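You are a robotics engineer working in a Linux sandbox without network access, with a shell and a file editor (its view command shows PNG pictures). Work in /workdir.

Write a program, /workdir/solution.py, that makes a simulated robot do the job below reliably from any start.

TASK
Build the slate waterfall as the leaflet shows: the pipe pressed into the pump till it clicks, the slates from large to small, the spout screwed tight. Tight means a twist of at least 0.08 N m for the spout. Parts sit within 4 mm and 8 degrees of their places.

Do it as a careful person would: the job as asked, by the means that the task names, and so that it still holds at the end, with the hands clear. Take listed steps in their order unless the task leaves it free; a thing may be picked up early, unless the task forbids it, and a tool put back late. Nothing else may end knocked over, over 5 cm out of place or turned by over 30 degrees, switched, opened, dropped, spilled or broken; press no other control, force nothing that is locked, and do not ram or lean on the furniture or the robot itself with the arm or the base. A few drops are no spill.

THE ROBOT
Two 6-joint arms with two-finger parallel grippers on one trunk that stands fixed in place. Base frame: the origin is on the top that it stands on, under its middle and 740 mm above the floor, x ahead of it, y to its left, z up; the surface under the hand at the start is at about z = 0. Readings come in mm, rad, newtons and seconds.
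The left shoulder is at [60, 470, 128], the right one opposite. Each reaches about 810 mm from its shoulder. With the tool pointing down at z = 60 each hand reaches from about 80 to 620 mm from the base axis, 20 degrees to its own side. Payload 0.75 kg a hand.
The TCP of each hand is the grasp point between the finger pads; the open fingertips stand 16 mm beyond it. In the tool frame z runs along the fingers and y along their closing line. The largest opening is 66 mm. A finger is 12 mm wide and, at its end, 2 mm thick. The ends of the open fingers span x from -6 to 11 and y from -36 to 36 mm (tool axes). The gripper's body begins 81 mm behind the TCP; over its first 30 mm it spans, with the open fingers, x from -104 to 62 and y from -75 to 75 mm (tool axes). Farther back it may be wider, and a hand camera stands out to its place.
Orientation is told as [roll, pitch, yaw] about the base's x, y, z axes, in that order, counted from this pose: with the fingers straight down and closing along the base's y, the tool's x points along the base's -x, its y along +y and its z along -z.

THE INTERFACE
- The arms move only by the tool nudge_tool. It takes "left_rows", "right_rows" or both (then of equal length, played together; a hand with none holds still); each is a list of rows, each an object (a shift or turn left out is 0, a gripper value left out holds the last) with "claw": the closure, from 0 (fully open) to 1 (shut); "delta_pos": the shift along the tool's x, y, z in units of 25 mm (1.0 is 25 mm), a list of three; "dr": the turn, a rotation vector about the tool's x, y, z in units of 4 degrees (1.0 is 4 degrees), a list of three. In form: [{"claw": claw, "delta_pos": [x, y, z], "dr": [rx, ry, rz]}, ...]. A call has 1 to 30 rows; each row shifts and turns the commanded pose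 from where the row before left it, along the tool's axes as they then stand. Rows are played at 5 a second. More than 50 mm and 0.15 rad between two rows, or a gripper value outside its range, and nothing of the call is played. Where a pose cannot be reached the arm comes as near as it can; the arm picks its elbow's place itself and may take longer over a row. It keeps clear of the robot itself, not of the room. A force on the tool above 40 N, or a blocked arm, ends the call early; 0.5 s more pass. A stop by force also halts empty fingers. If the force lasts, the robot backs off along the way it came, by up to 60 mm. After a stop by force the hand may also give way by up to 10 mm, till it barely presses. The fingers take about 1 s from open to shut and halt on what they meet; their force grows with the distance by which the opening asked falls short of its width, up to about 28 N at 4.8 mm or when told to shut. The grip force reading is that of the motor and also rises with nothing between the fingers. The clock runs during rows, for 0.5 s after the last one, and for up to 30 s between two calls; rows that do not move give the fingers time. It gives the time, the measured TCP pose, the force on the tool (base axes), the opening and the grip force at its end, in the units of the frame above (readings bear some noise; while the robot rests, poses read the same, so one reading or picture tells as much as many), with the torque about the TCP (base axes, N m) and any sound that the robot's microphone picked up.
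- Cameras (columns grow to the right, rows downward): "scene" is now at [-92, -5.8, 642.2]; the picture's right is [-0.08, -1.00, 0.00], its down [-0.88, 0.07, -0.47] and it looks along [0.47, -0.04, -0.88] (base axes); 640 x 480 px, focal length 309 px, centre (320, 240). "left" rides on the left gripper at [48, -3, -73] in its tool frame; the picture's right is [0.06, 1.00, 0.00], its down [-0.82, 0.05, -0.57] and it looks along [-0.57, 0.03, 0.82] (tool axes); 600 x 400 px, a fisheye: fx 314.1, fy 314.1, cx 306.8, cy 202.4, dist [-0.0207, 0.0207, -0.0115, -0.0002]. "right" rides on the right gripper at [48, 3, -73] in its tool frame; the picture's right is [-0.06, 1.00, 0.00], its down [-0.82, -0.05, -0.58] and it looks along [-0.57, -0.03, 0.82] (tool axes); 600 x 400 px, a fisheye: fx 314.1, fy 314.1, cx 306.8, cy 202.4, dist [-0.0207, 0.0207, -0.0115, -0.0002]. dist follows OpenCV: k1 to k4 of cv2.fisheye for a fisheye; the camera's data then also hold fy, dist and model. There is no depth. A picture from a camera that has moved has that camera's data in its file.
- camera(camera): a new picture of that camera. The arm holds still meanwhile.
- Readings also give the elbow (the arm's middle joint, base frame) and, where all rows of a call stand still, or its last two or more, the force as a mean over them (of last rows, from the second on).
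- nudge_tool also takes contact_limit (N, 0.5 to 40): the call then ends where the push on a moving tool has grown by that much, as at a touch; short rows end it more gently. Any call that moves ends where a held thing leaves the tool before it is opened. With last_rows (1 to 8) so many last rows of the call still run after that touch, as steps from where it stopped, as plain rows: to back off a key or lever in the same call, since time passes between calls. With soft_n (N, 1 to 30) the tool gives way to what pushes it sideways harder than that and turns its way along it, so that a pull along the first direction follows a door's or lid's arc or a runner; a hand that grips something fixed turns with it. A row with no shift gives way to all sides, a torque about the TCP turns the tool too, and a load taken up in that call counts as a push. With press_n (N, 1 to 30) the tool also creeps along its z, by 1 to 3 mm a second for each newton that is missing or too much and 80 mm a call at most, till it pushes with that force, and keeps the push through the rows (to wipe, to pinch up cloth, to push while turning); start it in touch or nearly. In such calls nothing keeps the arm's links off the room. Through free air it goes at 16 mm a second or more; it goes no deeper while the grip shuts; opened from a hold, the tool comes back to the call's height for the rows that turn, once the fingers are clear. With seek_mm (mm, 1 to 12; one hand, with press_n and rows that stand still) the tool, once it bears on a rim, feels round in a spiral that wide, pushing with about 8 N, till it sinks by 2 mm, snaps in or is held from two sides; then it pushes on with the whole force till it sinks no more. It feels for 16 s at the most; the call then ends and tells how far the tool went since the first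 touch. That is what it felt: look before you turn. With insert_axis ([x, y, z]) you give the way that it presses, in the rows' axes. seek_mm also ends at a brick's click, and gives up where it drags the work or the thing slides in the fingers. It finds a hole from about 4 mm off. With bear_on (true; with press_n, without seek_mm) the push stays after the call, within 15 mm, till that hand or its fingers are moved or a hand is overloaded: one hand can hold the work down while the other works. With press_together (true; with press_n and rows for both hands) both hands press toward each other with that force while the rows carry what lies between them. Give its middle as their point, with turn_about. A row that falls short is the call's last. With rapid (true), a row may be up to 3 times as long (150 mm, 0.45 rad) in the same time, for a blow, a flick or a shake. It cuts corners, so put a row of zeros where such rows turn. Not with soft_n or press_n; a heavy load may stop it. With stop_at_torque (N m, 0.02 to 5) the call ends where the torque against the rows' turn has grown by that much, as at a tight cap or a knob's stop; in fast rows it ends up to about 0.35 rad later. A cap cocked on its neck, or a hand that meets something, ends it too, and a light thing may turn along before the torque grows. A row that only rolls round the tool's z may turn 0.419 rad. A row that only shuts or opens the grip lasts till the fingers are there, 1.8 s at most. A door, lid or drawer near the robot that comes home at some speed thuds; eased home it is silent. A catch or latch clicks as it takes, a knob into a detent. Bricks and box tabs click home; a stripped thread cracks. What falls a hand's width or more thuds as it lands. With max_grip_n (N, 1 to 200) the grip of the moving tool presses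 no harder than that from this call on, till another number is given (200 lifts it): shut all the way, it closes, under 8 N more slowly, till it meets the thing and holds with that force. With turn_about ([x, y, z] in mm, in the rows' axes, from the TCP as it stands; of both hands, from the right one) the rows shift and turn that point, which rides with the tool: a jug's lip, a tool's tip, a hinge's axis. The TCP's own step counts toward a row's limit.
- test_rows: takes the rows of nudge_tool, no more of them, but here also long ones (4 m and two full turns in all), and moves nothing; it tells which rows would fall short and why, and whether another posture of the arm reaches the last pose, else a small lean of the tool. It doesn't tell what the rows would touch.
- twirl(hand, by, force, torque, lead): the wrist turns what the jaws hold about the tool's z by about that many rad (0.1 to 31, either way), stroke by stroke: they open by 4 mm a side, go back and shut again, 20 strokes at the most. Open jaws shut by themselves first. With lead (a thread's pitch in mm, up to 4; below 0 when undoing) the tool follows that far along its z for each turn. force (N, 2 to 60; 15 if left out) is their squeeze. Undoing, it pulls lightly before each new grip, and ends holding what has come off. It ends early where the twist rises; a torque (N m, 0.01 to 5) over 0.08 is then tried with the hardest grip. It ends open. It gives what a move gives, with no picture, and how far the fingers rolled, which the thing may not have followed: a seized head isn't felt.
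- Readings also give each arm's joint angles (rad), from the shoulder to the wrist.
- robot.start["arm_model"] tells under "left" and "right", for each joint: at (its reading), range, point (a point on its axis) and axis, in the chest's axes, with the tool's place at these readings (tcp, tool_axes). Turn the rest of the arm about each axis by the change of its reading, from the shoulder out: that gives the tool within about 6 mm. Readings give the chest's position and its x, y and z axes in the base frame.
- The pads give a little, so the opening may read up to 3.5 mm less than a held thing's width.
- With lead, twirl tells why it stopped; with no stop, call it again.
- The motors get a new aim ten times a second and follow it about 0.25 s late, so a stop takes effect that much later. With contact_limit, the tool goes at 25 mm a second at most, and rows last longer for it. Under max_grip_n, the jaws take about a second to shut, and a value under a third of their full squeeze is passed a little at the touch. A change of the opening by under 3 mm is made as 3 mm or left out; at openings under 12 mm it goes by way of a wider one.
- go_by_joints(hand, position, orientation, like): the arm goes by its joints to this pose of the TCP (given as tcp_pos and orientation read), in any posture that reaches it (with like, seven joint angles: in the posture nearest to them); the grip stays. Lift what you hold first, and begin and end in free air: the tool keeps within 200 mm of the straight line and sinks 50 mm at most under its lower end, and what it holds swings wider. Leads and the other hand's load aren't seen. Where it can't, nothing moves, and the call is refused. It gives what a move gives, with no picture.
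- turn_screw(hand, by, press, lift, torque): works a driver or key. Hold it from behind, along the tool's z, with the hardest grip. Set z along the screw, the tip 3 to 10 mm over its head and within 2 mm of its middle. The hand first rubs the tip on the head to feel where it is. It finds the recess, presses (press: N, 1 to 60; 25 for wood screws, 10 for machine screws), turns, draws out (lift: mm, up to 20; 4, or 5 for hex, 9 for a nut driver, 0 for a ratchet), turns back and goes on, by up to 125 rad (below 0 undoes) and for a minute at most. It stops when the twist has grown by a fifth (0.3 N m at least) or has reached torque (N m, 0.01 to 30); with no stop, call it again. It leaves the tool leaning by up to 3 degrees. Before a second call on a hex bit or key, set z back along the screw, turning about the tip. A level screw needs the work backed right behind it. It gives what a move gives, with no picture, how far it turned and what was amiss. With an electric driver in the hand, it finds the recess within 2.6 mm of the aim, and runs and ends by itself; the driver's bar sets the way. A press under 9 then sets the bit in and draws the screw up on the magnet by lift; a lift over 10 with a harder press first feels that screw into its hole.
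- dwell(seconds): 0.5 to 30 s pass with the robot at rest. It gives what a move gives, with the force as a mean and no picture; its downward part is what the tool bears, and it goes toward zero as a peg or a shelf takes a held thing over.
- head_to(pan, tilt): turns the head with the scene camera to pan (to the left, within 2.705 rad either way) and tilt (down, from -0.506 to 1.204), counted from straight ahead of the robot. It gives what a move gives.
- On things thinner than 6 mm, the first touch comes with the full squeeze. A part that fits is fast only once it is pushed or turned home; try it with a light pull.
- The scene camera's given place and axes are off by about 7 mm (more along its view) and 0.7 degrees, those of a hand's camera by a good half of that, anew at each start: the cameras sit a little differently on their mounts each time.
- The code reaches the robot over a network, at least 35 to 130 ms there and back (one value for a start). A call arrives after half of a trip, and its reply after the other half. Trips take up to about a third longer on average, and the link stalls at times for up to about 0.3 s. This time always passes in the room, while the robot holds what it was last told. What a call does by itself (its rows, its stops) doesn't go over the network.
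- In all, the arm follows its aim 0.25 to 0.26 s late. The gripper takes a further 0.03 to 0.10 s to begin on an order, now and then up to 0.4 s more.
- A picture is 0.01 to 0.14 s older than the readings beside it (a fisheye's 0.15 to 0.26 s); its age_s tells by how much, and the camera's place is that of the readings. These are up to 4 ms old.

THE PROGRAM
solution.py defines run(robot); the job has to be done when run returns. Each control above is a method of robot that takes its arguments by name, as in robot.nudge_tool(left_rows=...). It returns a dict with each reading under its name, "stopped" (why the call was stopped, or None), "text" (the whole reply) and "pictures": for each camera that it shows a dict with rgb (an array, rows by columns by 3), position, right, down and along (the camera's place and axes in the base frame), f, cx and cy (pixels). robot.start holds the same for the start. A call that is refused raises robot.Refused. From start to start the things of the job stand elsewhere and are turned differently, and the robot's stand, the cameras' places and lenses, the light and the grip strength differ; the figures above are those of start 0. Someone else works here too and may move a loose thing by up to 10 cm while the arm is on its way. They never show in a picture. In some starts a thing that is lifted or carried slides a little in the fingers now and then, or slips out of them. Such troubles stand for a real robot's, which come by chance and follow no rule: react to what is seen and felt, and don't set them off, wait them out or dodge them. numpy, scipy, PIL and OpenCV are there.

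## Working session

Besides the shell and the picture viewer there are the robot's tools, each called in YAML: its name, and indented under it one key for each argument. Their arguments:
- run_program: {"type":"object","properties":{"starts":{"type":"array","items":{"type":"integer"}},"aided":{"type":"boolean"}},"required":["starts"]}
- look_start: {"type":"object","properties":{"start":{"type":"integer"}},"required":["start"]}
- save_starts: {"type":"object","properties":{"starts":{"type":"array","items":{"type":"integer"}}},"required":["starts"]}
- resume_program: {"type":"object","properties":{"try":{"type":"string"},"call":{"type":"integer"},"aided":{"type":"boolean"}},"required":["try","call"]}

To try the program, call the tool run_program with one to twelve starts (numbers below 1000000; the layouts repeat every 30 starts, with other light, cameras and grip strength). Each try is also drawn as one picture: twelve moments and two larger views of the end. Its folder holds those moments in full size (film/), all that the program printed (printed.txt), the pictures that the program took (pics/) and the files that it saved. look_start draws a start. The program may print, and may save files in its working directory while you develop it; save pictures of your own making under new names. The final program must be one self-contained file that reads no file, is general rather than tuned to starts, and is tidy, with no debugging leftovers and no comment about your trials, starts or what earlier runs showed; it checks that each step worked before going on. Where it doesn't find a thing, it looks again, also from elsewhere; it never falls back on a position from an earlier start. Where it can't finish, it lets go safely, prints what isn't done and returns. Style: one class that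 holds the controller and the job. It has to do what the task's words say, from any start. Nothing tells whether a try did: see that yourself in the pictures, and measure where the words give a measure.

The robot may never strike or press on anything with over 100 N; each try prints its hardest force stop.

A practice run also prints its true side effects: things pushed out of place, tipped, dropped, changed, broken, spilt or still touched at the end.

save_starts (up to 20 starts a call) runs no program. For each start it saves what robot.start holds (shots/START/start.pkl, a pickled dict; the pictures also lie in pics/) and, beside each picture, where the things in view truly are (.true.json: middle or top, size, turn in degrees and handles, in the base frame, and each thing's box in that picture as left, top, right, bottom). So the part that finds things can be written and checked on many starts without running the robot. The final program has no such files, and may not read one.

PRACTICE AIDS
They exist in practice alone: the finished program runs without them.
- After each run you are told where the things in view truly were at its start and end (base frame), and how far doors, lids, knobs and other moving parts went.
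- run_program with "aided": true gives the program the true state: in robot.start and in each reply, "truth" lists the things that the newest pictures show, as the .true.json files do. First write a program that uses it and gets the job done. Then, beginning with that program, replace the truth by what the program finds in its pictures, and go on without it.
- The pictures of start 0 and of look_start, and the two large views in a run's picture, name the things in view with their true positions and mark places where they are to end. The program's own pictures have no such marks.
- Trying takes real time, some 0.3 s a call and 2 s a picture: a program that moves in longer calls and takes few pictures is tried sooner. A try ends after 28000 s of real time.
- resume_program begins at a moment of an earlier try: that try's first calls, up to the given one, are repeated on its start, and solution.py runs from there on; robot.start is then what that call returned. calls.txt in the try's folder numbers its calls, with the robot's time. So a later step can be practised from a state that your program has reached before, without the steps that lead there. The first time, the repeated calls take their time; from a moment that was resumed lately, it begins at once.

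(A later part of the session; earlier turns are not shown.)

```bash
        q = backward(hand, inverse(base_error(hand, calibration)) @ pose)
        if q is None:
            return None
        q = q - joint_errors(q - calibration[:6], calibration)
        return q if self.allowed(q) else None

    @staticmethod
    def allowed(q):
        return bool(((q > JOINT_LOW + 0.05) & (q < JOINT_HIGH - 0.05)).all() and (q[..., 4] > 0.22).all())

    def play(self, hand, path, **options):
        """Sends the arm through a list of joint vectors, one for each row."""
        arm = self.arms[hand]
        poses = [forward(hand, q) for q in [arm.aim, *path]]
        rows = [{"delta_pos": (step[:3, 3] / 25).tolist(), "dr": (to_rotvec(step[:3, :3]) / math.radians(4)).tolist()}
                for step in (inverse(before) @ after for before, after in zip(poses, poses[1:]))]
        arm.parked = False
        for first in range(0, len(rows), 30):
            reply = self.note(self.robot.nudge_tool(**{f"{hand}_rows": rows[first:first + 30]}, **options))
            if reply["stopped"]:
                arm.aim = arm.q
                raise RuntimeError(f"the {hand} arm was stopped: {reply['stopped']}")
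        arm.aim = path[-1]
        return reply

    def sweep(self, hand, corners, pace=1.0):
        """Moves smoothly through joint vectors, straight from one to the next, and comes to rest."""
        corners = np.array([self.arms[hand].aim, *corners])
        fine = np.vstack([np.linspace(a, b, 12)[1:] for a, b in zip(corners, corners[1:])])
        fine = np.vstack([corners[:1], fine])
        tcp, axes = chain(hand, fine)[2:]
        effort = np.maximum(norm(np.diff(tcp, axis=0)) / 44, norm(to_rotvec(axes[1:] @ axes[:-1].transpose(0, 2, 1))) / 0.135)
        along = np.r_[0, np.cumsum(effort + 1e-6)] / pace
        speeds = np.minimum(1, 0.35 * np.arange(1, math.ceil(along[-1]) + 4))
        speeds = np.minimum(speeds, speeds[::-1])
        marks = np.r_[np.cumsum(speeds) / speeds.sum(), 1] * along[-1]
        self.play(hand, np.stack([np.interp(marks, along, joint) for joint in fine.T], 1))

    def sag(self, hand, q):
        """How far the commands have to lead for the arm's weight."""
        return np.array([0, -3e-5 * norm(chain(hand, q)[2][:2] - SHOULDER[hand][:2]), 0, 0, 0, 0])

    def rezero(self, hand):
        """Sets the commanded pose anew, since rows only tell steps from it."""
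        aim = self.arms[hand].aim
        pose = forward(hand, aim)
        orientation = Rotation.from_matrix(pose[:3, :3] @ TOOL_DOWN).as_euler("xyz")
        try:
            self.note(self.robot.go_by_joints(hand=hand, position=pose[:3, 3].tolist(), orientation=orientation.tolist(),
                                              like=np.insert(aim * JOINT_SIGN[hand], 2, 0).tolist()))
        except self.robot.Refused as refusal:
            raise RuntimeError(f"the {hand} arm can't stay there: {refusal}") from None

    def set_opening(self, hand, opening, **options):
        row = {"claw": float(np.clip(1 - opening / FULL_OPENING, 0, 1))}
        self.note(self.robot.nudge_tool(**{f"{hand}_rows": [row, row]}, **options))

    def slide(self, hand, pose, pace=0.6):
        """Moves the tool along a straight line."""
        start = self.tool(hand)
        swivel = to_rotvec(pose[:3, :3] @ start[:3, :3].T)
        count = int(norm(pose[:3, 3] - start[:3, 3]) // 15) + 1
        path = [self.joints_for(hand, make_pose(start[:3, 3] + share * (pose - start)[:3, 3],
                                                from_rotvec(share * swivel) @ start[:3, :3]))
                for share in np.arange(1, count + 1) / count]
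        if any(q is None for q in path):
            raise RuntimeError(f"the {hand} arm can't reach along its line")
        self.sweep(hand, [q + self.sag(hand, q) for q in path], pace)

    def steer(self, hand, pose, point=(0, 0, 0)):
        """One small, exact step that brings `point` of the tool to where it is in `pose`. The first three
        joints are led by as much as friction held them back when they last moved the same way."""
        arm, wanted = self.arms[hand], self.joints_for(hand, pose)
        if wanted is None:
            raise RuntimeError(f"the {hand} arm can't reach its goal")

        def place(q):
            tcp, axes = true_tool(hand, q, arm.calibration)
            return tcp + axes @ np.asarray(point, float)

        lag = arm.aim - arm.q
        goal = wanted - np.r_[0, 0, 0, lag[3:]]
        slopes = (place(goal + 1e-4 * np.eye(6)[:3]) - place(goal)).T * 1e4
        goal[:3] += np.linalg.solve(slopes, apply(pose, point) - place(goal))
        if abs(goal[1] - arm.q[1]) < 2.5e-3:
            radial = turn(2, arm.q[0])[:, 0] @ slopes
            goal[2] += (goal[1] - arm.q[1]) * np.clip(radial[1] / radial[2], -1.5, 1.5)
            goal[1] = arm.q[1]
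        way = (goal - arm.q)[:3] / (6e-4, 2.5e-3, 1e-3)
        resting = np.clip(lag[:3], *np.sort([0.75 * arm.lead_down + 0.25 * arm.lead_up,
                                             0.25 * arm.lead_down + 0.75 * arm.lead_up], axis=0))
        lead = np.where(way > 1, arm.lead_up, np.where(way < -1, arm.lead_down, resting))
        self.play(hand, [np.r_[goal[:3] + lead, wanted[3:]]])
        lag = (arm.aim - arm.q)[:3]
        arm.lead_up, arm.lead_down = np.where(way > 1, lag, arm.lead_up), np.where(way < -1, lag, arm.lead_down)
        return place(arm.q) - apply(pose, point)

    def begin_steering(self, hand):
        arm = self.arms[hand]
        self.rezero(hand)
        arm.lead_up, arm.lead_down = np.array([5e-3, -3e-3, 3e-3]), np.array([-5e-3, 1.67 * self.sag(hand, arm.q)[1], -3e-3])

    # ------------------------------------------------------------ free space

    def obstacles(self, without=()):
        things = [thing for thing in [*self.leaflets, *self.loose, *self.built] if not any(thing is x for x in without)]
        return FIXTURES + [box for thing in things for box in boxes_of(thing, any(thing is x for x in self.loose))]

    def clearance(self, hand, path, boxes, balls, floor=-100.0):
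        """For each joint vector, how far the arm keeps from the boxes and above the floor."""
        path = np.atleast_2d(path)
        centres, radii = arm_balls(hand, path + joint_errors(path, self.arms[hand].calibration), balls)
        return np.minimum(gaps(centres, radii, boxes), centres[..., 2] - radii - floor).min(1)

    def balls(self, hand):
        arm = self.arms[hand]
        return np.vstack([hand_balls(arm.opening)] + ([balls_of(arm.held.kind, arm.held.pose)] if arm.held else []))

    def route(self, hand, goal):
        """Joint vectors to pass on the way to the goal, well clear of everything; None if there is no such way."""
        start, boxes, balls = self.arms[hand].q, self.obstacles(), self.balls(hand)
        ends = self.clearance(hand, [start, goal], boxes, balls, CLUTTER_HEIGHT)
        if ends[1] < 8:
            return None
        for attempt in range(80):
            middles = [start + (goal - start) * share for share in ([], [0.5], [0.15, 0.85])[min(attempt, 2 - attempt % 2)]]
            lift = self.random.uniform(0, 0.6) * np.array([0, -1, 0, 0, 0.6, 0])
            corners = np.array([start, *(q + lift + self.random.normal(size=6) * attempt / 250 for q in middles), goal])
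            if not self.allowed(corners[1:]):
                continue
            path = np.vstack([np.linspace(a, b, int(np.abs(b - a).max() / 0.05) + 3) for a, b in zip(corners, corners[1:])])
            along = np.r_[0, np.cumsum(norm(np.diff(chain(hand, path)[2], axis=0)))]
            needed = np.minimum(np.minimum(ends[0] - 3 + 0.15 * along, ends[1] - 3 + 0.15 * (along[-1] - along)), 28)
            if (self.clearance(hand, path, boxes, balls, CLUTTER_HEIGHT) >= needed).all():
                return corners[1:]
        return None

    def travel(self, hand, goal):
        """Takes the arm to these joint angles, the other one being parked. Tells whether there was a way."""
        if goal is None:
            return False
        corners = self.route(hand, goal)
        if corners is None:
            return False
        if goal is not PARKED[hand]:
            self.park(OTHER[hand])
        self.sweep(hand, [q + self.sag(hand, q) for q in corners], 0.75 if self.arms[hand].held else 1.0)
        if np.abs(self.arms[hand].q - goal).max() > 0.05:
            self.rezero(hand)
        return True

    def park(self, hand):
        if not self.arms[hand].parked:
            if not self.travel(hand, PARKED[hand]):
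                raise RuntimeError(f"the {hand} arm finds no way to its rest")
            self.arms[hand].parked = True

    # ------------------------------------------------------------ pictures

    def picture(self, hand):
        arm = self.arms[hand]
        view = make_view(self.robot.camera(camera=hand)["pictures"][hand])
        view.hand, view.q, view.mount = hand, arm.q, arm.mount
        view.pose = true_mount(arm.mount, arm.calibration)
        for side in (1, -1):
            hide(view, (FINGER_CORNERS + (0, arm.opening / 2, 0)) * (1, side, 1), 3 if arm.sightings else 15)
        view.pose = self.tool(hand) @ view.pose
        hide_robot(view, self.arms)
        return view

    def look(self, hand, point, options):
        """A picture of a point from the first of the options (azimuth from the arm's own direction and
        elevation in degrees, distance) that the arm can take; None if it can take none."""
        arm = self.arms[hand]
        eye = true_mount(arm.mount, arm.calibration)[:3, 3]
        outward = math.atan2(*(point - SHOULDER[hand])[1::-1])
        for azimuth, elevation, distance in options:
            heading, slope = outward + math.radians(azimuth), math.radians(elevation)
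            axes = tool_axes(heading, math.radians(65) - slope)
            sight = turn(2, heading) @ (math.cos(slope), 0, -math.sin(slope))
            q = self.joints_for(hand, make_pose(point - distance * sight - axes @ eye, axes))
            if q is not None and self.clearance(hand, q, self.obstacles(), self.balls(hand), CLUTTER_HEIGHT)[0] > 22 \
                    and self.travel(hand, q):
                if arm.held is None and arm.opening < FULL_OPENING - 4:
                    self.set_opening(hand, FULL_OPENING)
                self.note(self.robot.dwell(seconds=0.5))
                return self.picture(hand)
        return None

    def look_down(self, hand, point, distance):
        options = [(azimuth, elevation, distance + extra) for elevation in (80, 68, 55, 42) for extra in (0, 50, 110)
                   for azimuth in (0, 50, -50, 100, -100, 150, -150)]
        return self.look(hand, point, options)

    def screens(self, thing):
        return self.obstacles(without=[thing])[len(FIXTURES):]

    # ------------------------------------------------------------ finding things

    def survey(self):
        """Takes stock of the table with the scene camera."""
        for hand in HANDS:
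            self.park(hand)
        views = []
        for pan in SCENE_PANS:
            self.note(self.robot.head_to(pan=pan, tilt=1.0))
            self.note(self.robot.dwell(seconds=0.5))
            views.append(make_view(self.robot.camera(camera="scene")["pictures"]["scene"]))
            hide_robot(views[-1], self.arms)
        self.overview = views[1]
        if not self.leaflets:
            for hint in sorted(gather(views, "leaflet", [(430, -1100), (620, 600)]), key=lambda hint: -hint.score):
                if hint.score > 0.3 and all(apart(hint, other) > 400 for other in self.leaflets):
                    self.leaflets.append(hint)
        self.add_hints(views, [kind for kind in KIT if self.wanted(kind)])

    def wanted(self, kind):
        return KIT[kind] - sum(thing.kind == kind for thing in self.built)

    def add_hints(self, views, kinds, corners=TABLE):
        for view in views:
            for leaflet in self.leaflets:
                hide(view, apply(leaflet.pose, LEAFLET_CORNERS), 1)
        for kind in kinds:
            for hint in gather(views, kind, corners):
                if all(old.kind != kind or apart(hint, old) > 20 for old in self.refuted):
                    self.hints.append(hint)
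        self.sort_hints()

    def sort_hints(self):
        """Takes the best hints that don't contradict each other for the loose things."""
        self.loose = []
        for hint in sorted(self.hints, key=lambda hint: -hint.score):
            if hint.score > 0.3 and sum(thing.kind == hint.kind for thing in self.loose) < self.wanted(hint.kind) \
                    and not any(overlap(hint, thing) for thing in self.loose + self.built):
                self.loose.append(hint)

    def forget(self, thing, kinds=KIT):
        self.hints = [hint for hint in self.hints if hint.kind not in kinds or apart(hint, thing) > 20]
        self.sort_hints()

    def nearer_hand(self, point):
        return min(HANDS, key=lambda hand: norm(point[:2] - SHOULDER[hand][:2]))

    def find(self, kind):
        """A loose thing of this kind, confirmed from close by. Looks again, and from elsewhere, as needed."""
        searches = self.searches(kind)
        while True:
            things = [thing for thing in self.loose if thing.kind == kind]
            if things:
                thing = max(things, key=lambda thing: thing.score)
                if self.confirm(self.nearer_hand(thing.pose[:3, 3]), thing):
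                    return thing
            elif not next(searches, False):
                raise RuntimeError(f"no {kind} was found")

    def searches(self, kind):
        """Each turn of this generator looks for hints in one more way."""
        self.survey()
        yield True
        basin = self.built[0].pose[:3, 3] if self.built else np.array([300, 0, 0])
        beyond = (basin[0] + 130, basin[1] * 1.2)
        for x, y in [beyond, (130, 660), (230, 470), (230, -470), (380, 620), (400, 330), (150, 220), (150, -220),
                     (400, -250), (600, -250), (400, 0), (600, 330), (420, -500), (100, 0), (130, -640)]:
            point = np.array([min(x, 560), y, 0.0])
            self.calibrate(self.nearer_hand(point))
            view = self.look_down(self.nearer_hand(point), point, 290)
            if view:
                self.add_hints([view], [kind], np.clip([point[:2] - 220, point[:2] + 220], *TABLE))
                yield True

    def confirm(self, hand, thing):
        """Looks at a thing from above and corrects its pose. If it isn't there, what is there is noted instead."""
        self.calibrate(hand)
        shape = SHAPES[thing.kind]
        view = self.look_down(hand, apply(thing.pose, shape.middle * UP * 0.6), 180 + 0.5 * max(shape.size))
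        if view is None:
            raise RuntimeError(f"the {hand} hand can't get a view of the {thing.kind}")
        if self.recognise(view, thing, 22):
            thing.view = view
            for other in self.loose:
                if other is not thing and apart(other, thing) < 220:
                    self.recognise(view, other, 15)
            return True
        self.refuted.append(thing)
        self.forget(thing, [thing.kind])
        self.add_hints([view], [kind for kind in KIT if self.wanted(kind)],
                       np.clip([thing.pose[:2, 3] - 140, thing.pose[:2, 3] + 140], *TABLE))
        return False

    def recognise(self, view, thing, reach):
        shape = SHAPES[thing.kind]
        pose = search(view, shape, thing.pose, reach, (0,) if shape.round else np.radians(np.arange(-15, 16, 3)))
        result = fit([view], shape, pose, slide_spread(shape), screens=self.screens(thing))
        score = rate(view, thing.kind, result, likeness(beside_table(view), shape))
        if score > 0.5:
            thing.pose, thing.score = result.pose, 1 + score
        return score > 0.5

    # ------------------------------------------------------------ calibration and the work in progress

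    def calibrate(self, hand):
        """Finds the errors of an arm's joints and of its camera's mount from views of the basin, once."""
        arm, shape = self.arms[hand], SHAPES["basin"]
        if arm.sightings:
            return
        site, views = make_site(self.basin.pose), []
        for option in CALIBRATION_VIEWS:
            view = self.look(hand, apply(upright(*site.place), 30 * UP), [option]) if len(views) < 9 else None
            if view is None:
                continue
            pose = search(view, shape, upright(*site.place), 30 if len(views) > 1 else 60, np.radians(np.arange(-6, 7, 2)), True)
            result = fit([view], shape, pose, [30, 30, 8, 0.05, 0.05, 0.1], (10, 8, 5, 3, 2, 2), self.screens(self.basin))
            if result.support > 0.65 and result.seen > 0.4:
                views.append(view)
                arm.sightings.append(make_sighting(result.matches[0], site))
                adjust(arm.sightings, arm.calibration)
        if len(views) < 4:
            arm.sightings.clear()
            raise RuntimeError(f"the {hand} hand didn't see the basin often enough")
        for index, view in enumerate(views):
            view.pose = make_pose(*true_tool(hand, view.q, arm.calibration)) @ true_mount(arm.mount, arm.calibration)
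            result = fit([view], shape, upright(*site.place), [5, 5, 5, 0.02, 0.02, 0.02], (4, 3, 2, 2), self.screens(self.basin))
            arm.sightings[index] = make_sighting(result.matches[0], site)
        adjust(arm.sightings, arm.calibration)
        self.move_work(upright(*site.place))

    def move_work(self, pose):
        """Gives the basin a new pose, and all that is built in it."""
        change = pose @ inverse(self.basin.pose)
        for thing in self.built:
            thing.pose = change @ thing.pose

    def part(self, kind):
        return next((thing for thing in self.built if thing.kind == kind), None)

    def inspect(self, hand):
        """Two views of the work from different sides. They update the basin, the calibration and the pipe."""
        self.calibrate(hand)
        arm, shape, pipe = self.arms[hand], SHAPES["basin"], self.part("pipe")
        point, distance = (apply(self.basin.pose, 130 * UP), 215) if pipe else (apply(self.basin.pose, 35 * UP), 210)
        views = []
        for side in (1, -1):
            view = self.look(hand, point, [(side * azimuth, elevation, distance + extra) for extra in (0, 40, 90)
                                           for elevation in (55, 45, 65, 35) for azimuth in (45, 65, 30, 90, 15, 120)])
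            if view is None:
                raise RuntimeError(f"the {hand} hand can't get a view of the basin")
            views.append(view)
        pose = search(views[0], shape, self.basin.pose, 12, np.radians([-2, -1, 0, 1, 2]))
        self.move_work(fit(views, shape, pose, slide_spread(shape), screens=self.screens(self.basin)).pose)
        site = make_site(self.basin.pose)
        results = [fit([view], shape, self.basin.pose, [2, 2, 2, 0.01, 0.01, 0.01], screens=self.screens(self.basin))
                   for view in views]
        if min(result.support for result in results) < 0.55:
            raise RuntimeError("the basin isn't where it was")
        arm.sightings += [make_sighting(result.matches[0], site) for result in results]
        adjust(arm.sightings, arm.calibration)
        self.move_work(upright(*site.place))
        for view in views:
            view.pose = make_pose(*true_tool(hand, view.q, arm.calibration)) @ true_mount(arm.mount, arm.calibration)
        self.sighted_by = hand
        for thing in self.built[1:]:
            if thing is self.built[-1] or thing.kind in ("pipe", "deck") or thing.kind == "pump" and not pipe:
                self.measure(views, thing)
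        return views

    def measure(self, views, thing):
        """Fits a built part; its support tells whether it was found."""
        shape = SHAPES[thing.kind]
        spread = [3, 3, 3, 0.02, 0.02, 0 if shape.round else 0.08]
        result = fit(views, shape, thing.pose, spread, (6, 4, 3, 2, 2), self.screens(thing))
        thing.support = result.support
        if result.support > 0.45:
            thing.pose = result.pose

    # ------------------------------------------------------------ choosing a grip

    def access(self, hand, kind, pose, grip, top, boxes):
        """The cost of coming straight down from height `top` to a part at `pose`; infinite if that can't be done."""
        tool = pose @ grip.pose
        path = [self.joints_for(hand, shifted(tool, rise * UP)) for rise in np.linspace(-3, top - pose[2, 3], 4)]
        if any(q is None for q in path):
            return math.inf
        path = np.array(path)
        gap = self.clearance(hand, path, boxes, hand_balls(grip.opening)).min()
        above = self.clearance(hand, path[-1], boxes, balls_of(kind, inverse(grip.pose)))[0]
        if gap < 2 or above < 12:
            return math.inf
        strain = max(0, 0.9 - path[:, 2].min()) * 3 + max(0, 0.55 - path[:, 4].min()) * 4 + abs(path[0, 5]) * 0.15
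        return 8 / gap + strain + abs(path[0, 3]) * 0.3

    def best_pick(self, hand, thing, grip):
        """The cheapest (cost, stance) for taking a loose thing with this grip."""
        boxes, options = self.obstacles(without=[thing]), []
        for pose in stances(thing.kind, thing.pose):
            cost = self.access(hand, thing.kind, pose, grip, TRAVEL_HEIGHT, boxes)
            options.append((cost + self.crowding(thing, pose, grip), pose))
        return min(options, key=lambda option: option[0])

    def crowding(self, thing, pose, grip):
        """A cost for things of any kind that show where the fingers would come down."""
        view = getattr(thing, "view", None)
        if view is None or HOLDS[thing.kind].tip > 60 or thing.kind == "deck":
            return 0.0
        if not hasattr(view, "clutter"):
            view.clutter = clutter(view)
        spots = np.array([(x, side * (grip.opening / 2 + y), 10) for x in (-8, 2, 12) for y in (0, 6, 12) for side in (1, -1)])
        return 10 * sample(view.clutter, pixels(view, apply(pose @ grip.pose, spots) * (1, 1, 0) + 5 * UP)).mean()

    def best_place(self, hand, step, grip):
        """The cheapest (cost, stance) for setting a part in its place with this grip."""
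        if step.kind == "spout" and grip.lean != 0:
            return math.inf, None
        below = [thing for thing in self.built if thing.kind not in ("basin", "pipe", "cup")]
        boxes = self.obstacles(without=below + ([self.part("pipe")] if step.kind == "spout" else []))
        return min(((self.access(hand, step.kind, pose, grip, self.hover_height(step), boxes), pose)
                    for pose in stances(step.kind, self.goal(step))), key=lambda option: option[0])

    @staticmethod
    def hover_height(step):
        return max(step.entry + 28, TRAVEL_HEIGHT + 20 * (step.kind == "cup"))

    def goal(self, step):
        """Where a part is to end: over the middle of its guide, and turned with the basin."""
        base = self.part("deck").pose if step.guide == "deck" else self.basin.pose
        goal = upright(*base[:2, 3], 0, yaw_of(base)) @ step.place
        if step.guide == "pump":
            pump = self.part("pump").pose
            goal = upright(*apply(pump, 34 * UP)[:2], goal[2, 3], yaw_of(pump))
        return self.on_pipe(goal) if step.guide == "pipe" else goal

    def on_pipe(self, pose):
        """The pose, shifted sideways onto the pipe's axis."""
        pipe = self.part("pipe").pose
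        along = np.clip((pose[2, 3] + 5 - pipe[2, 3]) / pipe[2, 2], 0, 158)
        return make_pose(np.r_[apply(pipe, along * UP)[:2], pose[2, 3]], pose[:3, :3])

    @staticmethod
    def grips(kind):
        hold = HOLDS[kind]
        return [make_grip(kind, heading, lean) for heading in hold.widths for lean in hold.leans]

    def cheapest(self, kind, pick, place):
        """The best hand and grip, given what the pick and the placing cost with each; None if none will do."""
        best = None
        for hand in HANDS:
            for grip in self.grips(kind):
                bias = abs(grip.lean - 22) / 40 + 0.3 * (hand != self.sighted_by)
                pick_cost, start = pick(hand, grip)
                if pick_cost + bias < (best.cost if best else math.inf):
                    place_cost, end = place(hand, grip)
                    if pick_cost + place_cost + bias < (best.cost if best else math.inf):
                        best = Record(cost=pick_cost + place_cost + bias, hand=hand, grip=grip, start=start, end=end)
        return best

    def plan_direct(self, thing, step):
        return self.cheapest(thing.kind, lambda hand, grip: self.best_pick(hand, thing, grip),
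                             lambda hand, grip: self.best_place(hand, step, grip))

    def plan_relay(self, thing, step):
        """A move to a free spot on the table from which the thing can be taken to its place."""
        shape, boxes = SHAPES[thing.kind], self.obstacles(without=[thing])
        radius = math.hypot(*shape.size[:2]) / 2
        spots = table_grid(25, [(75, -325), (450, 326)])
        room = gaps(spots + 12 * UP, radius, boxes + [make_box(self.basin.pose, SHAPES["basin"].size)])
        reach = np.max([norm(spots[:, :2] - SHOULDER[hand][:2]) for hand in HANDS], axis=0)
        merit = np.where(room > 20, np.minimum(room, 70) - 0.3 * reach, -math.inf)
        best = None
        for _ in range(6):
            spot = spots[merit.argmax()]
            if merit.max() == -math.inf:
                break
            merit[norm(spots - spot) < 70] = -math.inf
            for yaw in (0,) if shape.round else np.radians([0, 45, 90, 135]):
                there = Record(kind=thing.kind, pose=upright(*spot, yaw))
                first = self.cheapest(thing.kind, lambda hand, grip: self.best_pick(hand, thing, grip),
                                      lambda hand, grip: self.best_pick(hand, there, grip))
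                second = first and self.plan_direct(there, step)
                if second and (best is None or first.cost + second.cost < best.cost):
                    best, best.cost = first, first.cost + second.cost
            if best and best.cost < 6:
                break
        return best

    # ------------------------------------------------------------ handling

    def pick(self, thing, plan):
        hand, grip, shape = plan.hand, plan.grip, SHAPES[thing.kind]
        arm, stance = self.arms[hand], inverse(thing.pose) @ plan.start
        if not self.travel(hand, self.joints_for(hand, shifted(plan.start @ grip.pose, (TRAVEL_HEIGHT - plan.start[2, 3]) * UP))):
            raise RuntimeError(f"the {hand} arm finds no way to the {thing.kind}")
        self.slide(hand, shifted(plan.start @ grip.pose, 52 * UP))
        self.begin_steering(hand)
        view = self.picture(hand)
        spread = [3, 3, 1.5, 0, 0, 0 if shape.round else 0.05]
        result = fit([thing.view, view], shape, thing.pose, spread, (6, 4, 3, 2, 2), self.screens(thing))
        if result.matches[1].agree.sum() < 0.35 * len(result.matches[1].agree):
            raise RuntimeError(f"the {thing.kind} isn't where it was")
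        thing.pose = result.pose
        start = thing.pose @ stance
        self.set_opening(hand, grip.opening)
        for rise in (40, 30, 22, 15, 9, 4, 0):
            self.steer(hand, shifted(start @ grip.pose, rise * UP), (2.5, 0, 11))
        self.set_opening(hand, 0, max_grip_n=HOLDS[thing.kind].squeeze)
        self.note(self.robot.dwell(seconds=0.7))
        if not grip.width - 7 < arm.opening < grip.width + 4:
            raise RuntimeError(f"the fingers didn't get the {thing.kind}")
        held = inverse(self.tool(hand)) @ start
        held[1, 3] = 0
        arm.held = Record(kind=thing.kind, pose=held, width=arm.opening)
        self.forget(thing)
        self.slide(hand, shifted(self.tool(hand), (TRAVEL_HEIGHT - start[2, 3]) * UP))
        self.check_hold(hand)

    def check_hold(self, hand):
        """Sees that the part is still in the fingers, and how it lies there."""
        arm = self.arms[hand]
        held, shape = arm.held, SHAPES[arm.held.kind]
        if arm.opening < held.width - 5:
            raise RuntimeError(f"the {held.kind} has slipped out of the fingers")
        self.note(self.robot.dwell(seconds=0.5))
        view = self.picture(hand)
        view.pose = true_mount(arm.mount, arm.calibration)
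        spread = [1.5, 1.5, 1.5, 0.03, 0.03, 0 if shape.round else 0.05]
        result = fit([view], shape, held.pose, spread, (10, 7, 5, 3, 2, 2))
        if result.support > 0.4:
            held.pose = result.pose
        return view

    def lower(self, hand, course, heights):
        """Lowers the held part through these heights along `course`, which gives its pose at each,
        till it bears on something. Returns the height that it has reached."""
        arm, least = self.arms[hand], math.inf
        for height in heights:
            miss = self.steer(hand, course(height) @ inverse(arm.held.pose), arm.held.pose[:3, 3])
            least = min(least + 0.5, arm.force[2])
            if miss[2] > 2.5 and arm.force[2] > least + 5:
                break
        return (self.tool(hand) @ arm.held.pose)[2, 3]

    def let_go(self, hand, top):
        """Opens the fingers a little and draws the hand straight up, till it is as if the part stood at `top`."""
        arm = self.arms[hand]
        thing = Record(kind=arm.held.kind, pose=self.tool(hand) @ arm.held.pose, score=2.0)
        self.set_opening(hand, arm.held.width + 16)
        arm.held = None
        self.slide(hand, shifted(self.tool(hand), (top - thing.pose[2, 3]) * UP))
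        return thing

    def carry(self, hand, pose):
        arm = self.arms[hand]
        if not self.travel(hand, self.joints_for(hand, pose @ inverse(arm.held.pose))):
            raise RuntimeError(f"the {hand} arm finds no way with the {arm.held.kind}")
        self.begin_steering(hand)
        return self.check_hold(hand)

    def put_down(self, hand, pose):
        """Sets the held part on the table, where it becomes a loose thing."""
        def course(height):
            return shifted(pose, height * UP)

        self.carry(hand, course(TRAVEL_HEIGHT))
        self.slide(hand, course(30) @ inverse(self.arms[hand].held.pose))
        self.lower(hand, course, [20, 12, 6, 2, -1, -4])
        thing = self.let_go(hand, TRAVEL_HEIGHT)
        thing.pose = upright(*thing.pose[:2, 3], 0, yaw_of(thing.pose))
        self.hints.append(thing)
        self.sort_hints()

    def place(self, hand, step, goal):
        def course(height):
            pose = shifted(goal, (height - goal[2, 3]) * UP)
            return self.on_pipe(pose) if step.guide == "pipe" else pose

        arm, top, seat = self.arms[hand], self.hover_height(step), goal[2, 3]
        self.carry(hand, course(top))
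        if top > step.entry + 45:
            self.slide(hand, course(step.entry + 32) @ inverse(arm.held.pose))
        heights = np.r_[step.entry + np.array([20, 14, 9, 5, 2]), np.arange(step.entry - 1, seat + 3, -5), seat + 1, seat - 2, seat - 5]
        height = self.lower(hand, course, heights)
        if height > seat + 2.5 or step.kind == "pipe":
            down = self.tool(hand)[:3, :3].T @ -UP
            self.note(self.robot.nudge_tool(**{f"{hand}_rows": [{}] * 3}, press_n=25 if step.kind == "pipe" else 5,
                                            seek_mm=4, insert_axis=down.tolist()))
            arm.aim = arm.q + self.sag(hand, arm.q)
            self.rezero(hand)
        if step.kind == "spout":
            self.note(self.robot.twirl(hand=hand, by=31, force=15, torque=0.12, lead=1.5))
            arm.aim = arm.q + self.sag(hand, arm.q)
        self.built.append(self.let_go(hand, top))
        self.sort_hints()

    def install(self, step):
        """Brings a part to its place, by way of a spot on the table if one hand can't do it in one go."""
        for _ in range(4):
            thing = self.find(step.kind)
            plan = self.plan_direct(thing, step)
            direct = plan is not None and plan.cost < 7
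            if not direct:
                relay = self.plan_relay(thing, step)
                direct = plan is not None and (relay is None or plan.cost < relay.cost + 2)
                plan = plan if direct else relay
            if plan is None:
                raise RuntimeError(f"no hand can take the {step.kind} to its place")
            if direct and self.sighted_by != plan.hand:
                self.inspect(plan.hand)
            if thing.view.hand != plan.hand and not self.confirm(plan.hand, thing):
                continue
            plan.start = self.best_pick(plan.hand, thing, plan.grip)[1]
            self.pick(thing, plan)
            if direct:
                self.place(plan.hand, step, self.best_place(plan.hand, step, plan.grip)[1])
                self.inspect(plan.hand)
                return
            self.put_down(plan.hand, plan.end)
        raise RuntimeError(f"the {step.kind} didn't get to its place")

    def build(self):
        self.survey()
        self.basin = next(thing for thing in self.loose if thing.kind == "basin")
        self.built.append(self.basin)
        self.forget(self.basin, ["basin"])
        self.inspect(self.nearer_hand(self.basin.pose[:3, 3]))
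        for step in STEPS:
            self.install(step)
        for hand in HANDS:
            self.park(hand)


def run(robot):
    Builder(robot).build()
E
cat > dev/hook.py <<'E'


# ======== development hook (not part of the solution)
import pickle, traceback, time, functools
np.set_printoptions(precision=1, suppress=True, linewidth=200)
LOG = Record(fits=[], views=[], job=None, t=0, truth={}, depth=0, pics=0)
def pp(P): return "(%.1f %.1f %.1f y%.1f t%.1f)" % (*P[:3, 3], math.degrees(yaw_of(P)), math.degrees(tilt_of(P)))
def say(*a): print("%6.1f" % LOG.t, " " * LOG.depth, *a)
class Spy:
    def __init__(s, r): s.r = r; s.start = r.start; s.Refused = r.Refused
    def __getattr__(s, n):
        def f(**k):
            try: r = getattr(s.r, n)(**k)
            except s.r.Refused as e: say("REFUSED", n, e); raise
            LOG.t = r.get("time_s", LOG.t)
            if n == "camera": LOG.pics += 1; LOG.last = r["pictures"][k["camera"]]; LOG.truth = r.get("truth", [])
            extra = [l for l in r["text"].splitlines() if l and not l.startswith(("time_s", "left_", "right_", "chest", "head pan", "Picture", "picture"))]
            if n in ("twirl",) or r.get("stopped") or "press_n" in k or any(w in r["text"] for w in ("sound", "short", "click", "thud")): say("REPLY", n, r.get("stopped"), extra)
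            return r
        return f
_mv = make_view
def make_view(p):
    v = _mv(p); v.index = LOG.pics; return v
_fit = fit
NAMES = {id(s): k for k, s in SHAPES.items()}
def fit(views, shape, pose, *a, **k):
    r = _fit(views, shape, pose, *a, **k)
    import sys
    who = sys._getframe(1).f_code.co_name
    if who not in ("detect", "stand_support"):
        LOG.fits.append(dict(who=who, kind=NAMES.get(id(shape), "?"), t=LOG.t, pose=r.pose, start=pose, support=r.support, seen=r.seen,
                             views=[(v.index, v.hand, v.pose.copy(), v.lens, m.uv.astype(np.float32), m.agree.astype(np.float16)) for v, m in zip(views, r.matches)]))
        if who in ("measure", "check_hold", "pick") or who in VERBOSE:
            d = inverse(pose) @ r.pose
            say("fit#%d" % (len(LOG.fits) - 1), who, NAMES.get(id(shape)), "sup %.2f seen %.2f" % (r.support, r.seen), "moved", d[:3, 3], np.degrees(to_rotvec(d[:3, :3])),
                *(["rel", pp(inverse(LOG.job.basin.pose) @ r.pose)] if who == "measure" else []))
    return r
VERBOSE = ()
def trace(name, before=None, after=None):
    f = getattr(Builder, name)
    def g(self, *a, **k):
        LOG.job = self
        if before: say(name, before(self, *a, **k))
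        LOG.depth += 1
        try: r = f(self, *a, **k)
        except RuntimeError as e:
            if not getattr(e, "told", 0): e.told = 1; say("TROUBLE in", name, e)
            raise
        finally: LOG.depth -= 1
        if after: say(name, "->", after(self, r, *a, **k))
        return r
    setattr(Builder, name, g)
def tr(thing):
    T = [t for t in LOG.truth if norm(thing.pose[:2, 3] - t["centre"][:2]) < 20]
    return "".join(" true %s %s y%.0f" % (t["name"], t["centre"], t["yaw"]) for t in T[:1])
def plan_text(s, p, *a): return p and "%s lean %d w %d cost %.1f from %s to %s" % (p.hand, p.grip.lean, p.grip.width, p.cost, pp(p.start), pp(p.end))
trace("survey", None, lambda s, r: "leaflets " + str([l.pose[:2, 3] for l in s.leaflets]) + " " + " ".join("%s(%.0f,%.0f)%.2f" % (t.kind.split()[0], *t.pose[:2, 3], t.score) for t in s.loose))
trace("confirm", None, lambda s, r, h, t: "%s %s %s %s %.2f #%d" % (r, h, t.kind, pp(t.pose), t.score, len(LOG.fits) - 1) + tr(t))
trace("inspect", None, lambda s, r, h: h + " basin " + pp(s.basin.pose) + tr(s.basin))
trace("plan_direct", None, None) ; trace("plan_relay", None, plan_text)
trace("pick", lambda s, t, p: t.kind + " " + plan_text(s, p), lambda s, r, t, p: "width %.1f" % s.arms[p.hand].opening)
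trace("install", lambda s, st: "======== " + st.kind)
trace("put_down", lambda s, h, p: pp(p)); trace("place", lambda s, h, st, g: pp(g))
_steer = Builder.steer
STEPLOG = []
def steer(s, h, pose, point=(0, 0, 0), **k):
    r = _steer(s, h, pose, point, **k); STEPLOG.append("%.0f:%.1f,%.1f,%.1f|%.0f" % (apply(pose, point)[2], *r, s.arms[h].force[2])); return r
Builder.steer = steer
def flush(s, r, *a, **k):
    t = " ".join(STEPLOG); STEPLOG.clear(); return (("%.1f " % r) if r is not None else "") + t
trace("lower", None, flush)
_so = Builder.set_opening
def set_opening(s, h, w, **k):
    if STEPLOG: say("steps", flush(s, None))
    return _so(s, h, w, **k)
Builder.set_opening = set_opening
_adjust = adjust
def adjust(S, c):
    r = _adjust(S, c); LOG.rms = r; return r
_cal = Builder.calibrate
def calibrate(s, h):
    had = bool(s.arms[h].sightings); _cal(s, h)
    if not had: say("calibrated", h, np.round(LOG.rms, 2).tolist(), np.degrees(s.arms[h].calibration[:6]), s.arms[h].calibration[6:9])
Builder.calibrate = calibrate
_run = run
def run(robot):
    t0 = time.process_time()
    try: _run(Spy(robot))
    except Exception: print(traceback.format_exc()[-900:])
    pickle.dump(LOG.fits, open("fits.pkl", "wb")); print("END t=%.0f cpu=%.0f pics=%d" % (LOG.t, time.process_time() - t0, LOG.pics))
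E
cat > build.sh <<'E'
#!/bin/bash
cd /workdir; cat src/[a-z]_*.py > solution.py; [ "$1" = final ] || cat dev/hook.py >> solution.py; python3 -c "import solution"
E
chmod +x build.sh; ./build.sh; ls runs/014_start0/pics | head -5; python3 - <<'E'
import pickle
L=pickle.load(open('/workdir/runs/014_start0/log.pkl','rb')); print(L[5]['text']); print(L[5]['read'].keys())
E
```

```text
000_left.json
000_left.png
000_right.json
000_right.png
000_scene.json
taken
dict_keys(['stopped', 'time_s', 'left_tcp_pos', 'left_orientation', 'left_contact_force', 'left_mean force', 'left_moment', 'left_grip_width', 'left_grip_force', 'left_joint angles', 'left_elbow', 'right_tcp_pos', 'right_orientation', 'right_contact_force', 'right_mean force', 'right_moment', 'right_grip_width', 'right_grip_force', 'right_joint angles', 'right_elbow', "left joints allow a turn about the tool's z of", 'chest position', 'chest axes', 'head pan, tilt', 'pictures'])
```

run_program:
  starts: [60]
  aided: true

```text
start 60: the program ran to its end; ended at 595 s after 316 calls; force stops 0; side effects: none; picture: runs/015_start60/film.png
truly, at the start (base frame, mm): waterfall basin middle [178.0, 9.0, 28.0], turned 2.0 degrees; cordless pump middle [396.0, 75.0, 17.0], turned -100.0 degrees; filter jacket middle [35.0, 168.0, 13.0], turned -119.0 degrees; basin deck middle [334.0, 295.0, 11.0], turned -90.0 degrees; largest slate middle [189.0, -203.0, 5.0], turned -84.0 degrees; spacer middle [347.0, -129.0, 7.0], turned -92.0 degrees; large slate middle [414.0, -182.0, 5.0], turned -84.0 degrees; spacer middle [355.0, -453.0, 7.0], turned 47.0 degrees; middle slate middle [386.0, -47.0, 5.0], turned 47.0 degrees; spacer middle [357.0, -303.0, 7.0], turned -123.0 degrees; small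 slate middle [31.0, -131.0, 5.0], turned -117.0 degrees; spacer middle [438.0, -363.0, 7.0], turned -86.0 degrees; smallest slate middle [276.0, -313.0, 5.0], turned 160.0 degrees; plant cup middle [161.0, -342.0, 33.0], turned -166.0 degrees; plant cup middle [349.0, -509.0, 33.0], turned -8.0 degrees; riser pipe middle [158.0, 322.0, 84.0], turned -101.0 degrees
truly, at the end (base frame, mm): waterfall basin middle [178.0, 9.0, 28.0], turned 2.0 degrees; cordless pump middle [177.0, 9.0, 23.0], turned -178.0 degrees; filter jacket middle [179.0, -19.0, 38.0], turned 3.0 degrees; basin deck middle [334.0, 295.0, 11.0], turned -90.0 degrees; largest slate middle [189.0, -203.0, 5.0], turned -84.0 degrees; spacer middle [347.0, -129.0, 7.0], turned -92.0 degrees; large slate middle [414.0, -182.0, 5.0], turned -84.0 degrees; spacer middle [355.0, -453.0, 7.0], turned 47.0 degrees; middle slate middle [386.0, -47.0, 5.0], turned 47.0 degrees; spacer middle [357.0, -303.0, 7.0], turned -123.0 degrees; small slate middle [31.0, -131.0, 5.0], turned -117.0 degrees; spacer middle [438.0, -363.0, 7.0], turned -86.0 degrees; smallest slate middle [276.0, -313.0, 5.0], turned 160.0 degrees; plant cup middle [161.0, -342.0, 33.0], turned -166.0 degrees; plant cup middle [349.0, -509.0, 33.0], turned -8.0 degrees; riser pipe middle [158.0, 322.0, 84.0], turned -101.0 degrees
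8.5 0.0 y-118.3 t0.0) to (189.1 6.3 12.0 y1.5 t0.0)
 395.6    fit#66 pick jacket sup 0.96 seen 1.00 moved [0.1 0.5 0.2] [0. 0. 0.]
 402.6    steps 53:0.3,1.5,-1.1|1 43:0.0,0.4,0.2|3 35:-0.6,-0.0,-0.5|2 28:-0.1,0.1,-0.2|2 22:0.1,0.0,0.3|1 17:-0.1,-0.3,0.4|3 13:-0.2,0.1,-0.6|2
 409.4    fit#67 check_hold jacket sup 0.84 seen 0.64 moved [-0.2  0.2  0.2] [ 0.7 -0.6  0.3]
 409.4   pick -> width 49.5
 409.4   place (189.1 6.3 12.0 y1.5 t0.0)
 417.1    fit#68 check_hold jacket sup 0.96 seen 0.83 moved [-0.1 -0.1 -0. ] [-0.4  0.   0.1]
 424.9    lower -> 43.4 62:-0.3,1.9,-4.8|2 56:1.1,1.1,0.6|1 51:0.9,-0.5,-1.6|1 47:-0.9,0.1,-1.1|1 44:-0.4,0.4,1.3|1 41:0.5,-1.0,4.5|4 36:1.1,-2.2,7.4|11
 438.9    REPLY nudge_tool None ["left joints allow a turn about the tool's z of: [4.363, -1.571]", 'the left tool went since the first touch: [-10.7, 3.8, -1.4]']
 452.7    fit#72 measure pump sup 0.61 seen 0.22 moved [-1.2 -4.  -0. ] [-0.3  0.6  1.4] rel (12.1 -0.9 6.7 y-179.1 t0.8)
 452.7    fit#73 measure jacket sup 0.22 seen 1.00 moved [1.2 1.  0.8] [-0.   0.4 -2.2] rel (2.5 -2.0 42.4 y-2.2 t0.1)
 452.7   inspect -> left basin (178.1 11.1 0.0 y2.0 t0.0) true waterfall basin [178.0, 9.0, 28.0] y2
 452.7  install ======== pipe
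 457.4   confirm -> False left pipe (166.6 323.9 5.0 y0.0 t0.0) 0.82 #74 true riser pipe [158.0, 322.0, 84.0] y-101
 461.1   confirm -> False left pipe (186.9 350.0 5.0 y0.0 t0.0) 0.50 #75
 464.8   confirm -> False left pipe (172.3 298.8 5.0 y0.0 t0.0) 0.33 #76
 478.6   survey -> leaflets [array([491.3,  21.9]), array([ 486.1, -913. ])] middle(388,-45)1.92 largest(198,-210)0.98 large(428,-190)0.96 smallest(285,-322)0.95 spout(333,-212)0.95 deck(346,296)0.95 spacer(368,-311)0.87 cup(168,-352)0.86 cup(361,-525)0.86 small(37,-135)0.84 spacer(365,-465)0.82 spacer(355,-293)0.80 spacer(359,-134)0.79
 595.0   TROUBLE in install no pipe was found
Traceback (most recent call last):
  File "solution.py", line 1554, in run
    try: _run(Spy(robot))
         ~~~~^^^^^^^^^^^^
  File "solution.py", line 1466, in run
    Builder(robot).build()
    ~~~~~~~~~~~~~~~~~~~~^^
  File "solution.py", line 1460, in build
    self.install(step)
    ~~~~~~~~~~~~^^^^^^
  File "solution.py", line 1511, in g
    try: r = f(self, *a, **k)
             ~^^^^^^^^^^^^^^^
  File "solution.py", line 1431, in install
    thing = self.find(step.kind)
  File "solution.py", line 1090, in find
    raise RuntimeError(f"no {kind} was found")
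RuntimeError: no pipe was found

END t=595 cpu=36 pics=82
```

```bash
cd /workdir && cut -c1-420 runs/015_start60/printed.txt | head -40; ls runs/015_start60/pics | sed -n '1,8p;20,24p'
```

```text
  17.7  survey -> leaflets [array([491.3,  21.9]), array([ 486.1, -913. ])] jacket(42,169)0.98 largest(198,-209)0.98 large(428,-190)0.96 smallest(285,-322)0.95 deck(346,296)0.95 middle(400,-52)0.93 spacer(368,-312)0.86 cup(361,-525)0.85 cup(168,-351)0.85 small(37,-135)0.84 spout(348,-230)0.83 pipe(167,324)0.82 spacer(365,-465)0.80 spacer(451,-374)0.78 spacer(360,-135)0.77 basin(184,8)0.66 pump(409,73)0.63
  77.5   calibrated left [0.24, 0.31, 0.32, 0.43, 4.15, 0.32, 0.38, 0.45, 0.29] [ 0.1 -0.  -0.4  0.7  1.4 -2. ] [0.3 0.2 0.4]
  86.8  inspect -> left basin (178.4 11.3 -0.0 y1.9 t0.0) true waterfall basin [178.0, 9.0, 28.0] y2
  86.8  install ======== pump
  92.7   confirm -> False left pump (409.0 73.4 0.0 y6.2 t0.0) 0.63 #21 true cordless pump [396.0, 75.0, 17.0] y-100
 147.6    calibrated right [0.38, 0.28, 0.38, 0.27, 0.29, 0.29, 0.4, 0.35, 0.29] [-0.5 -0.2  0.1  5.   0.4  2.5] [-5.9 -1.3 -1. ]
 152.7   confirm -> False right pump (135.2 -427.0 0.0 y135.3 t0.0) 0.38 #40
 162.6   confirm -> False left pump (102.1 378.5 0.0 y44.0 t0.0) 0.36 #41
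 168.8   confirm -> False left pump (324.1 549.3 0.0 y-0.7 t0.0) 0.35 #42
 175.6   confirm -> False left pump (79.9 383.1 0.0 y0.4 t0.0) 0.35 #43
 187.0   confirm -> False right pump (99.9 -384.3 0.0 y133.9 t0.0) 0.34 #44
 193.7   confirm -> False right pump (251.2 -312.7 -0.0 y-10.7 t0.0) 0.40 #45
 204.3   confirm -> False left pump (136.7 440.4 0.0 y89.9 t0.0) 0.33 #46
 208.4   confirm -> False left pump (113.8 413.1 0.0 y45.9 t0.0) 0.30 #47
 214.2   confirm -> False left pump (118.4 517.9 0.0 y135.5 t0.0) 0.32 #48
 223.4   confirm -> False right pump (121.3 -412.7 0.0 y136.3 t0.0) 0.30 #49
 236.7   survey -> leaflets [array([491.3,  21.9]), array([ 486.1, -913. ])] jacket(42,169)0.98 largest(198,-209)0.98 large(428,-190)0.96 smallest(285,-322)0.95 spout(333,-212)0.95 deck(346,296)0.95 middle(400,-52)0.93 cup(168,-352)0.86 spacer(368,-312)0.86 cup(361,-525)0.86 small(37,-135)0.84 pipe(167,324)0.82 spacer(365,-465)0.80 spacer(355,-293)0.80 spacer(360,-134)0.78
 261.9   confirm -> False left pump (145.4 458.9 0.0 y90.3 t0.0) 0.42 #50
 265.8   confirm -> False left pump (145.1 486.9 0.0 y91.3 t0.0) 0.38 #51
 277.7   confirm -> False right pump (146.9 -457.2 0.0 y89.4 t0.0) 0.45 #52
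 310.8   confirm -> False right pump (357.5 -56.5 0.0 y60.7 t0.0) 0.43 #53
 323.9   confirm -> True left pump (396.4 77.7 -0.0 y80.0 t0.0) 1.85 #56 true cordless pump [396.0, 75.0, 17.0] y-100
 323.9   pick pump left lean 18 w 40 cost 1.8 from (396.4 77.7 -0.0 y-100.0 t0.0) to (167.4 15.2 8.0 y-177.4 t0.0)
 329.6    fit#57 pick pump sup 0.71 seen 1.00 moved [ 1.   0.3 -1. ] [ 0.   0.  -0.1]
 336.9    steps 59:-0.4,1.9,-3.4|1 49:-0.0,0.0,-0.7|2 41:-1.2,-0.2,0.0|1 34:0.1,-0.4,-0.3|2 28:0.3,0.0,0.6|2 23:0.1,0.2,-1.1|2 19:-0.5,0.3,-0.1|2
 343.0    fit#58 check_hold pump sup 0.80 seen 0.70 moved [-0.2 -0.2  1.5] [0.1 0.1 0.3]
 343.0   pick -> width 39.4
 343.0   place (167.4 15.2 8.0 y-177.4 t0.0)
 349.2    fit#59 check_hold pump sup 0.82 seen 0.69 moved [ 0.2 -0.1  0.1] [-0.4 -0.6 -0.6]
 356.2    lower -> 12.7 32:1.7,1.7,-3.2|1 26:-0.7,-0.2,-0.9|1 21:-0.8,-0.1,0.2|2 17:0.2,-0.7,0.6|1 14:0.8,0.1,-0.5|1 9:1.2,-1.4,3.7|8
 368.9    REPLY nudge_tool stopped in row 3 (left hand): it sank and bears again, or is held from two sides; the commanded pose is now the measured one ["left joints allow a turn about the tool's z of: [2.618, -3.316]", 'the left tool went since the first touch: [9.9, -3.1, -6.2]', 'stopped in row 3 (left hand): it sank and bears again, or is held from two sides; the commanded pose is now the measured one']
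 384.3    fit#63 measure pump sup 0.31 seen 1.00 moved [-2.6 -3.6 -2.3] [0.3 0.1 0.6] rel (13.4 -1.4 4.4 y-179.9 t0.3)
 384.3   inspect -> left basin (178.2 10.9 0.1 y2.0 t0.0) true waterfall basin [178.0, 9.0, 28.0] y2
 384.3  install ======== jacket
 389.2   confirm -> True left jacket (35.7 168.5 0.0 y61.7 t0.0) 1.94 #65 true filter jacket [35.0, 168.0, 13.0] y-119
 389.2   pick jacket left lean 10 w 50 cost 3.0 from (35.7 168.5 0.0 y-118.3 t0.0) to (189.1 6.3 12.0 y1.5 t0.0)
 395.6    fit#66 pick jacket sup 0.96 seen 1.00 moved [0.1 0.5 0.2] [0. 0. 0.]
 402.6    steps 53:0.3,1.5,-1.1|1 43:0.0,0.4,0.2|3 35:-0.6,-0.0,-0.5|2 28:-0.1,0.1,-0.2|2 22:0.1,0.0,0.3|1 17:-0.1,-0.3,0.4|3 13:-0.2,0.1,-0.6|2
 409.4    fit#67 check_hold jacket sup 0.84 seen 0.64 moved [-0.2  0.2  0.2] [ 0.7 -0.6  0.3]
 409.4   pick -> width 49.5
000_left.json
000_left.png
000_right.json
000_right.png
000_scene.json
000_scene.png
007_scene.json
007_scene.png
028_left.png
033_left.json
033_left.png
037_left.json
037_left.png
```

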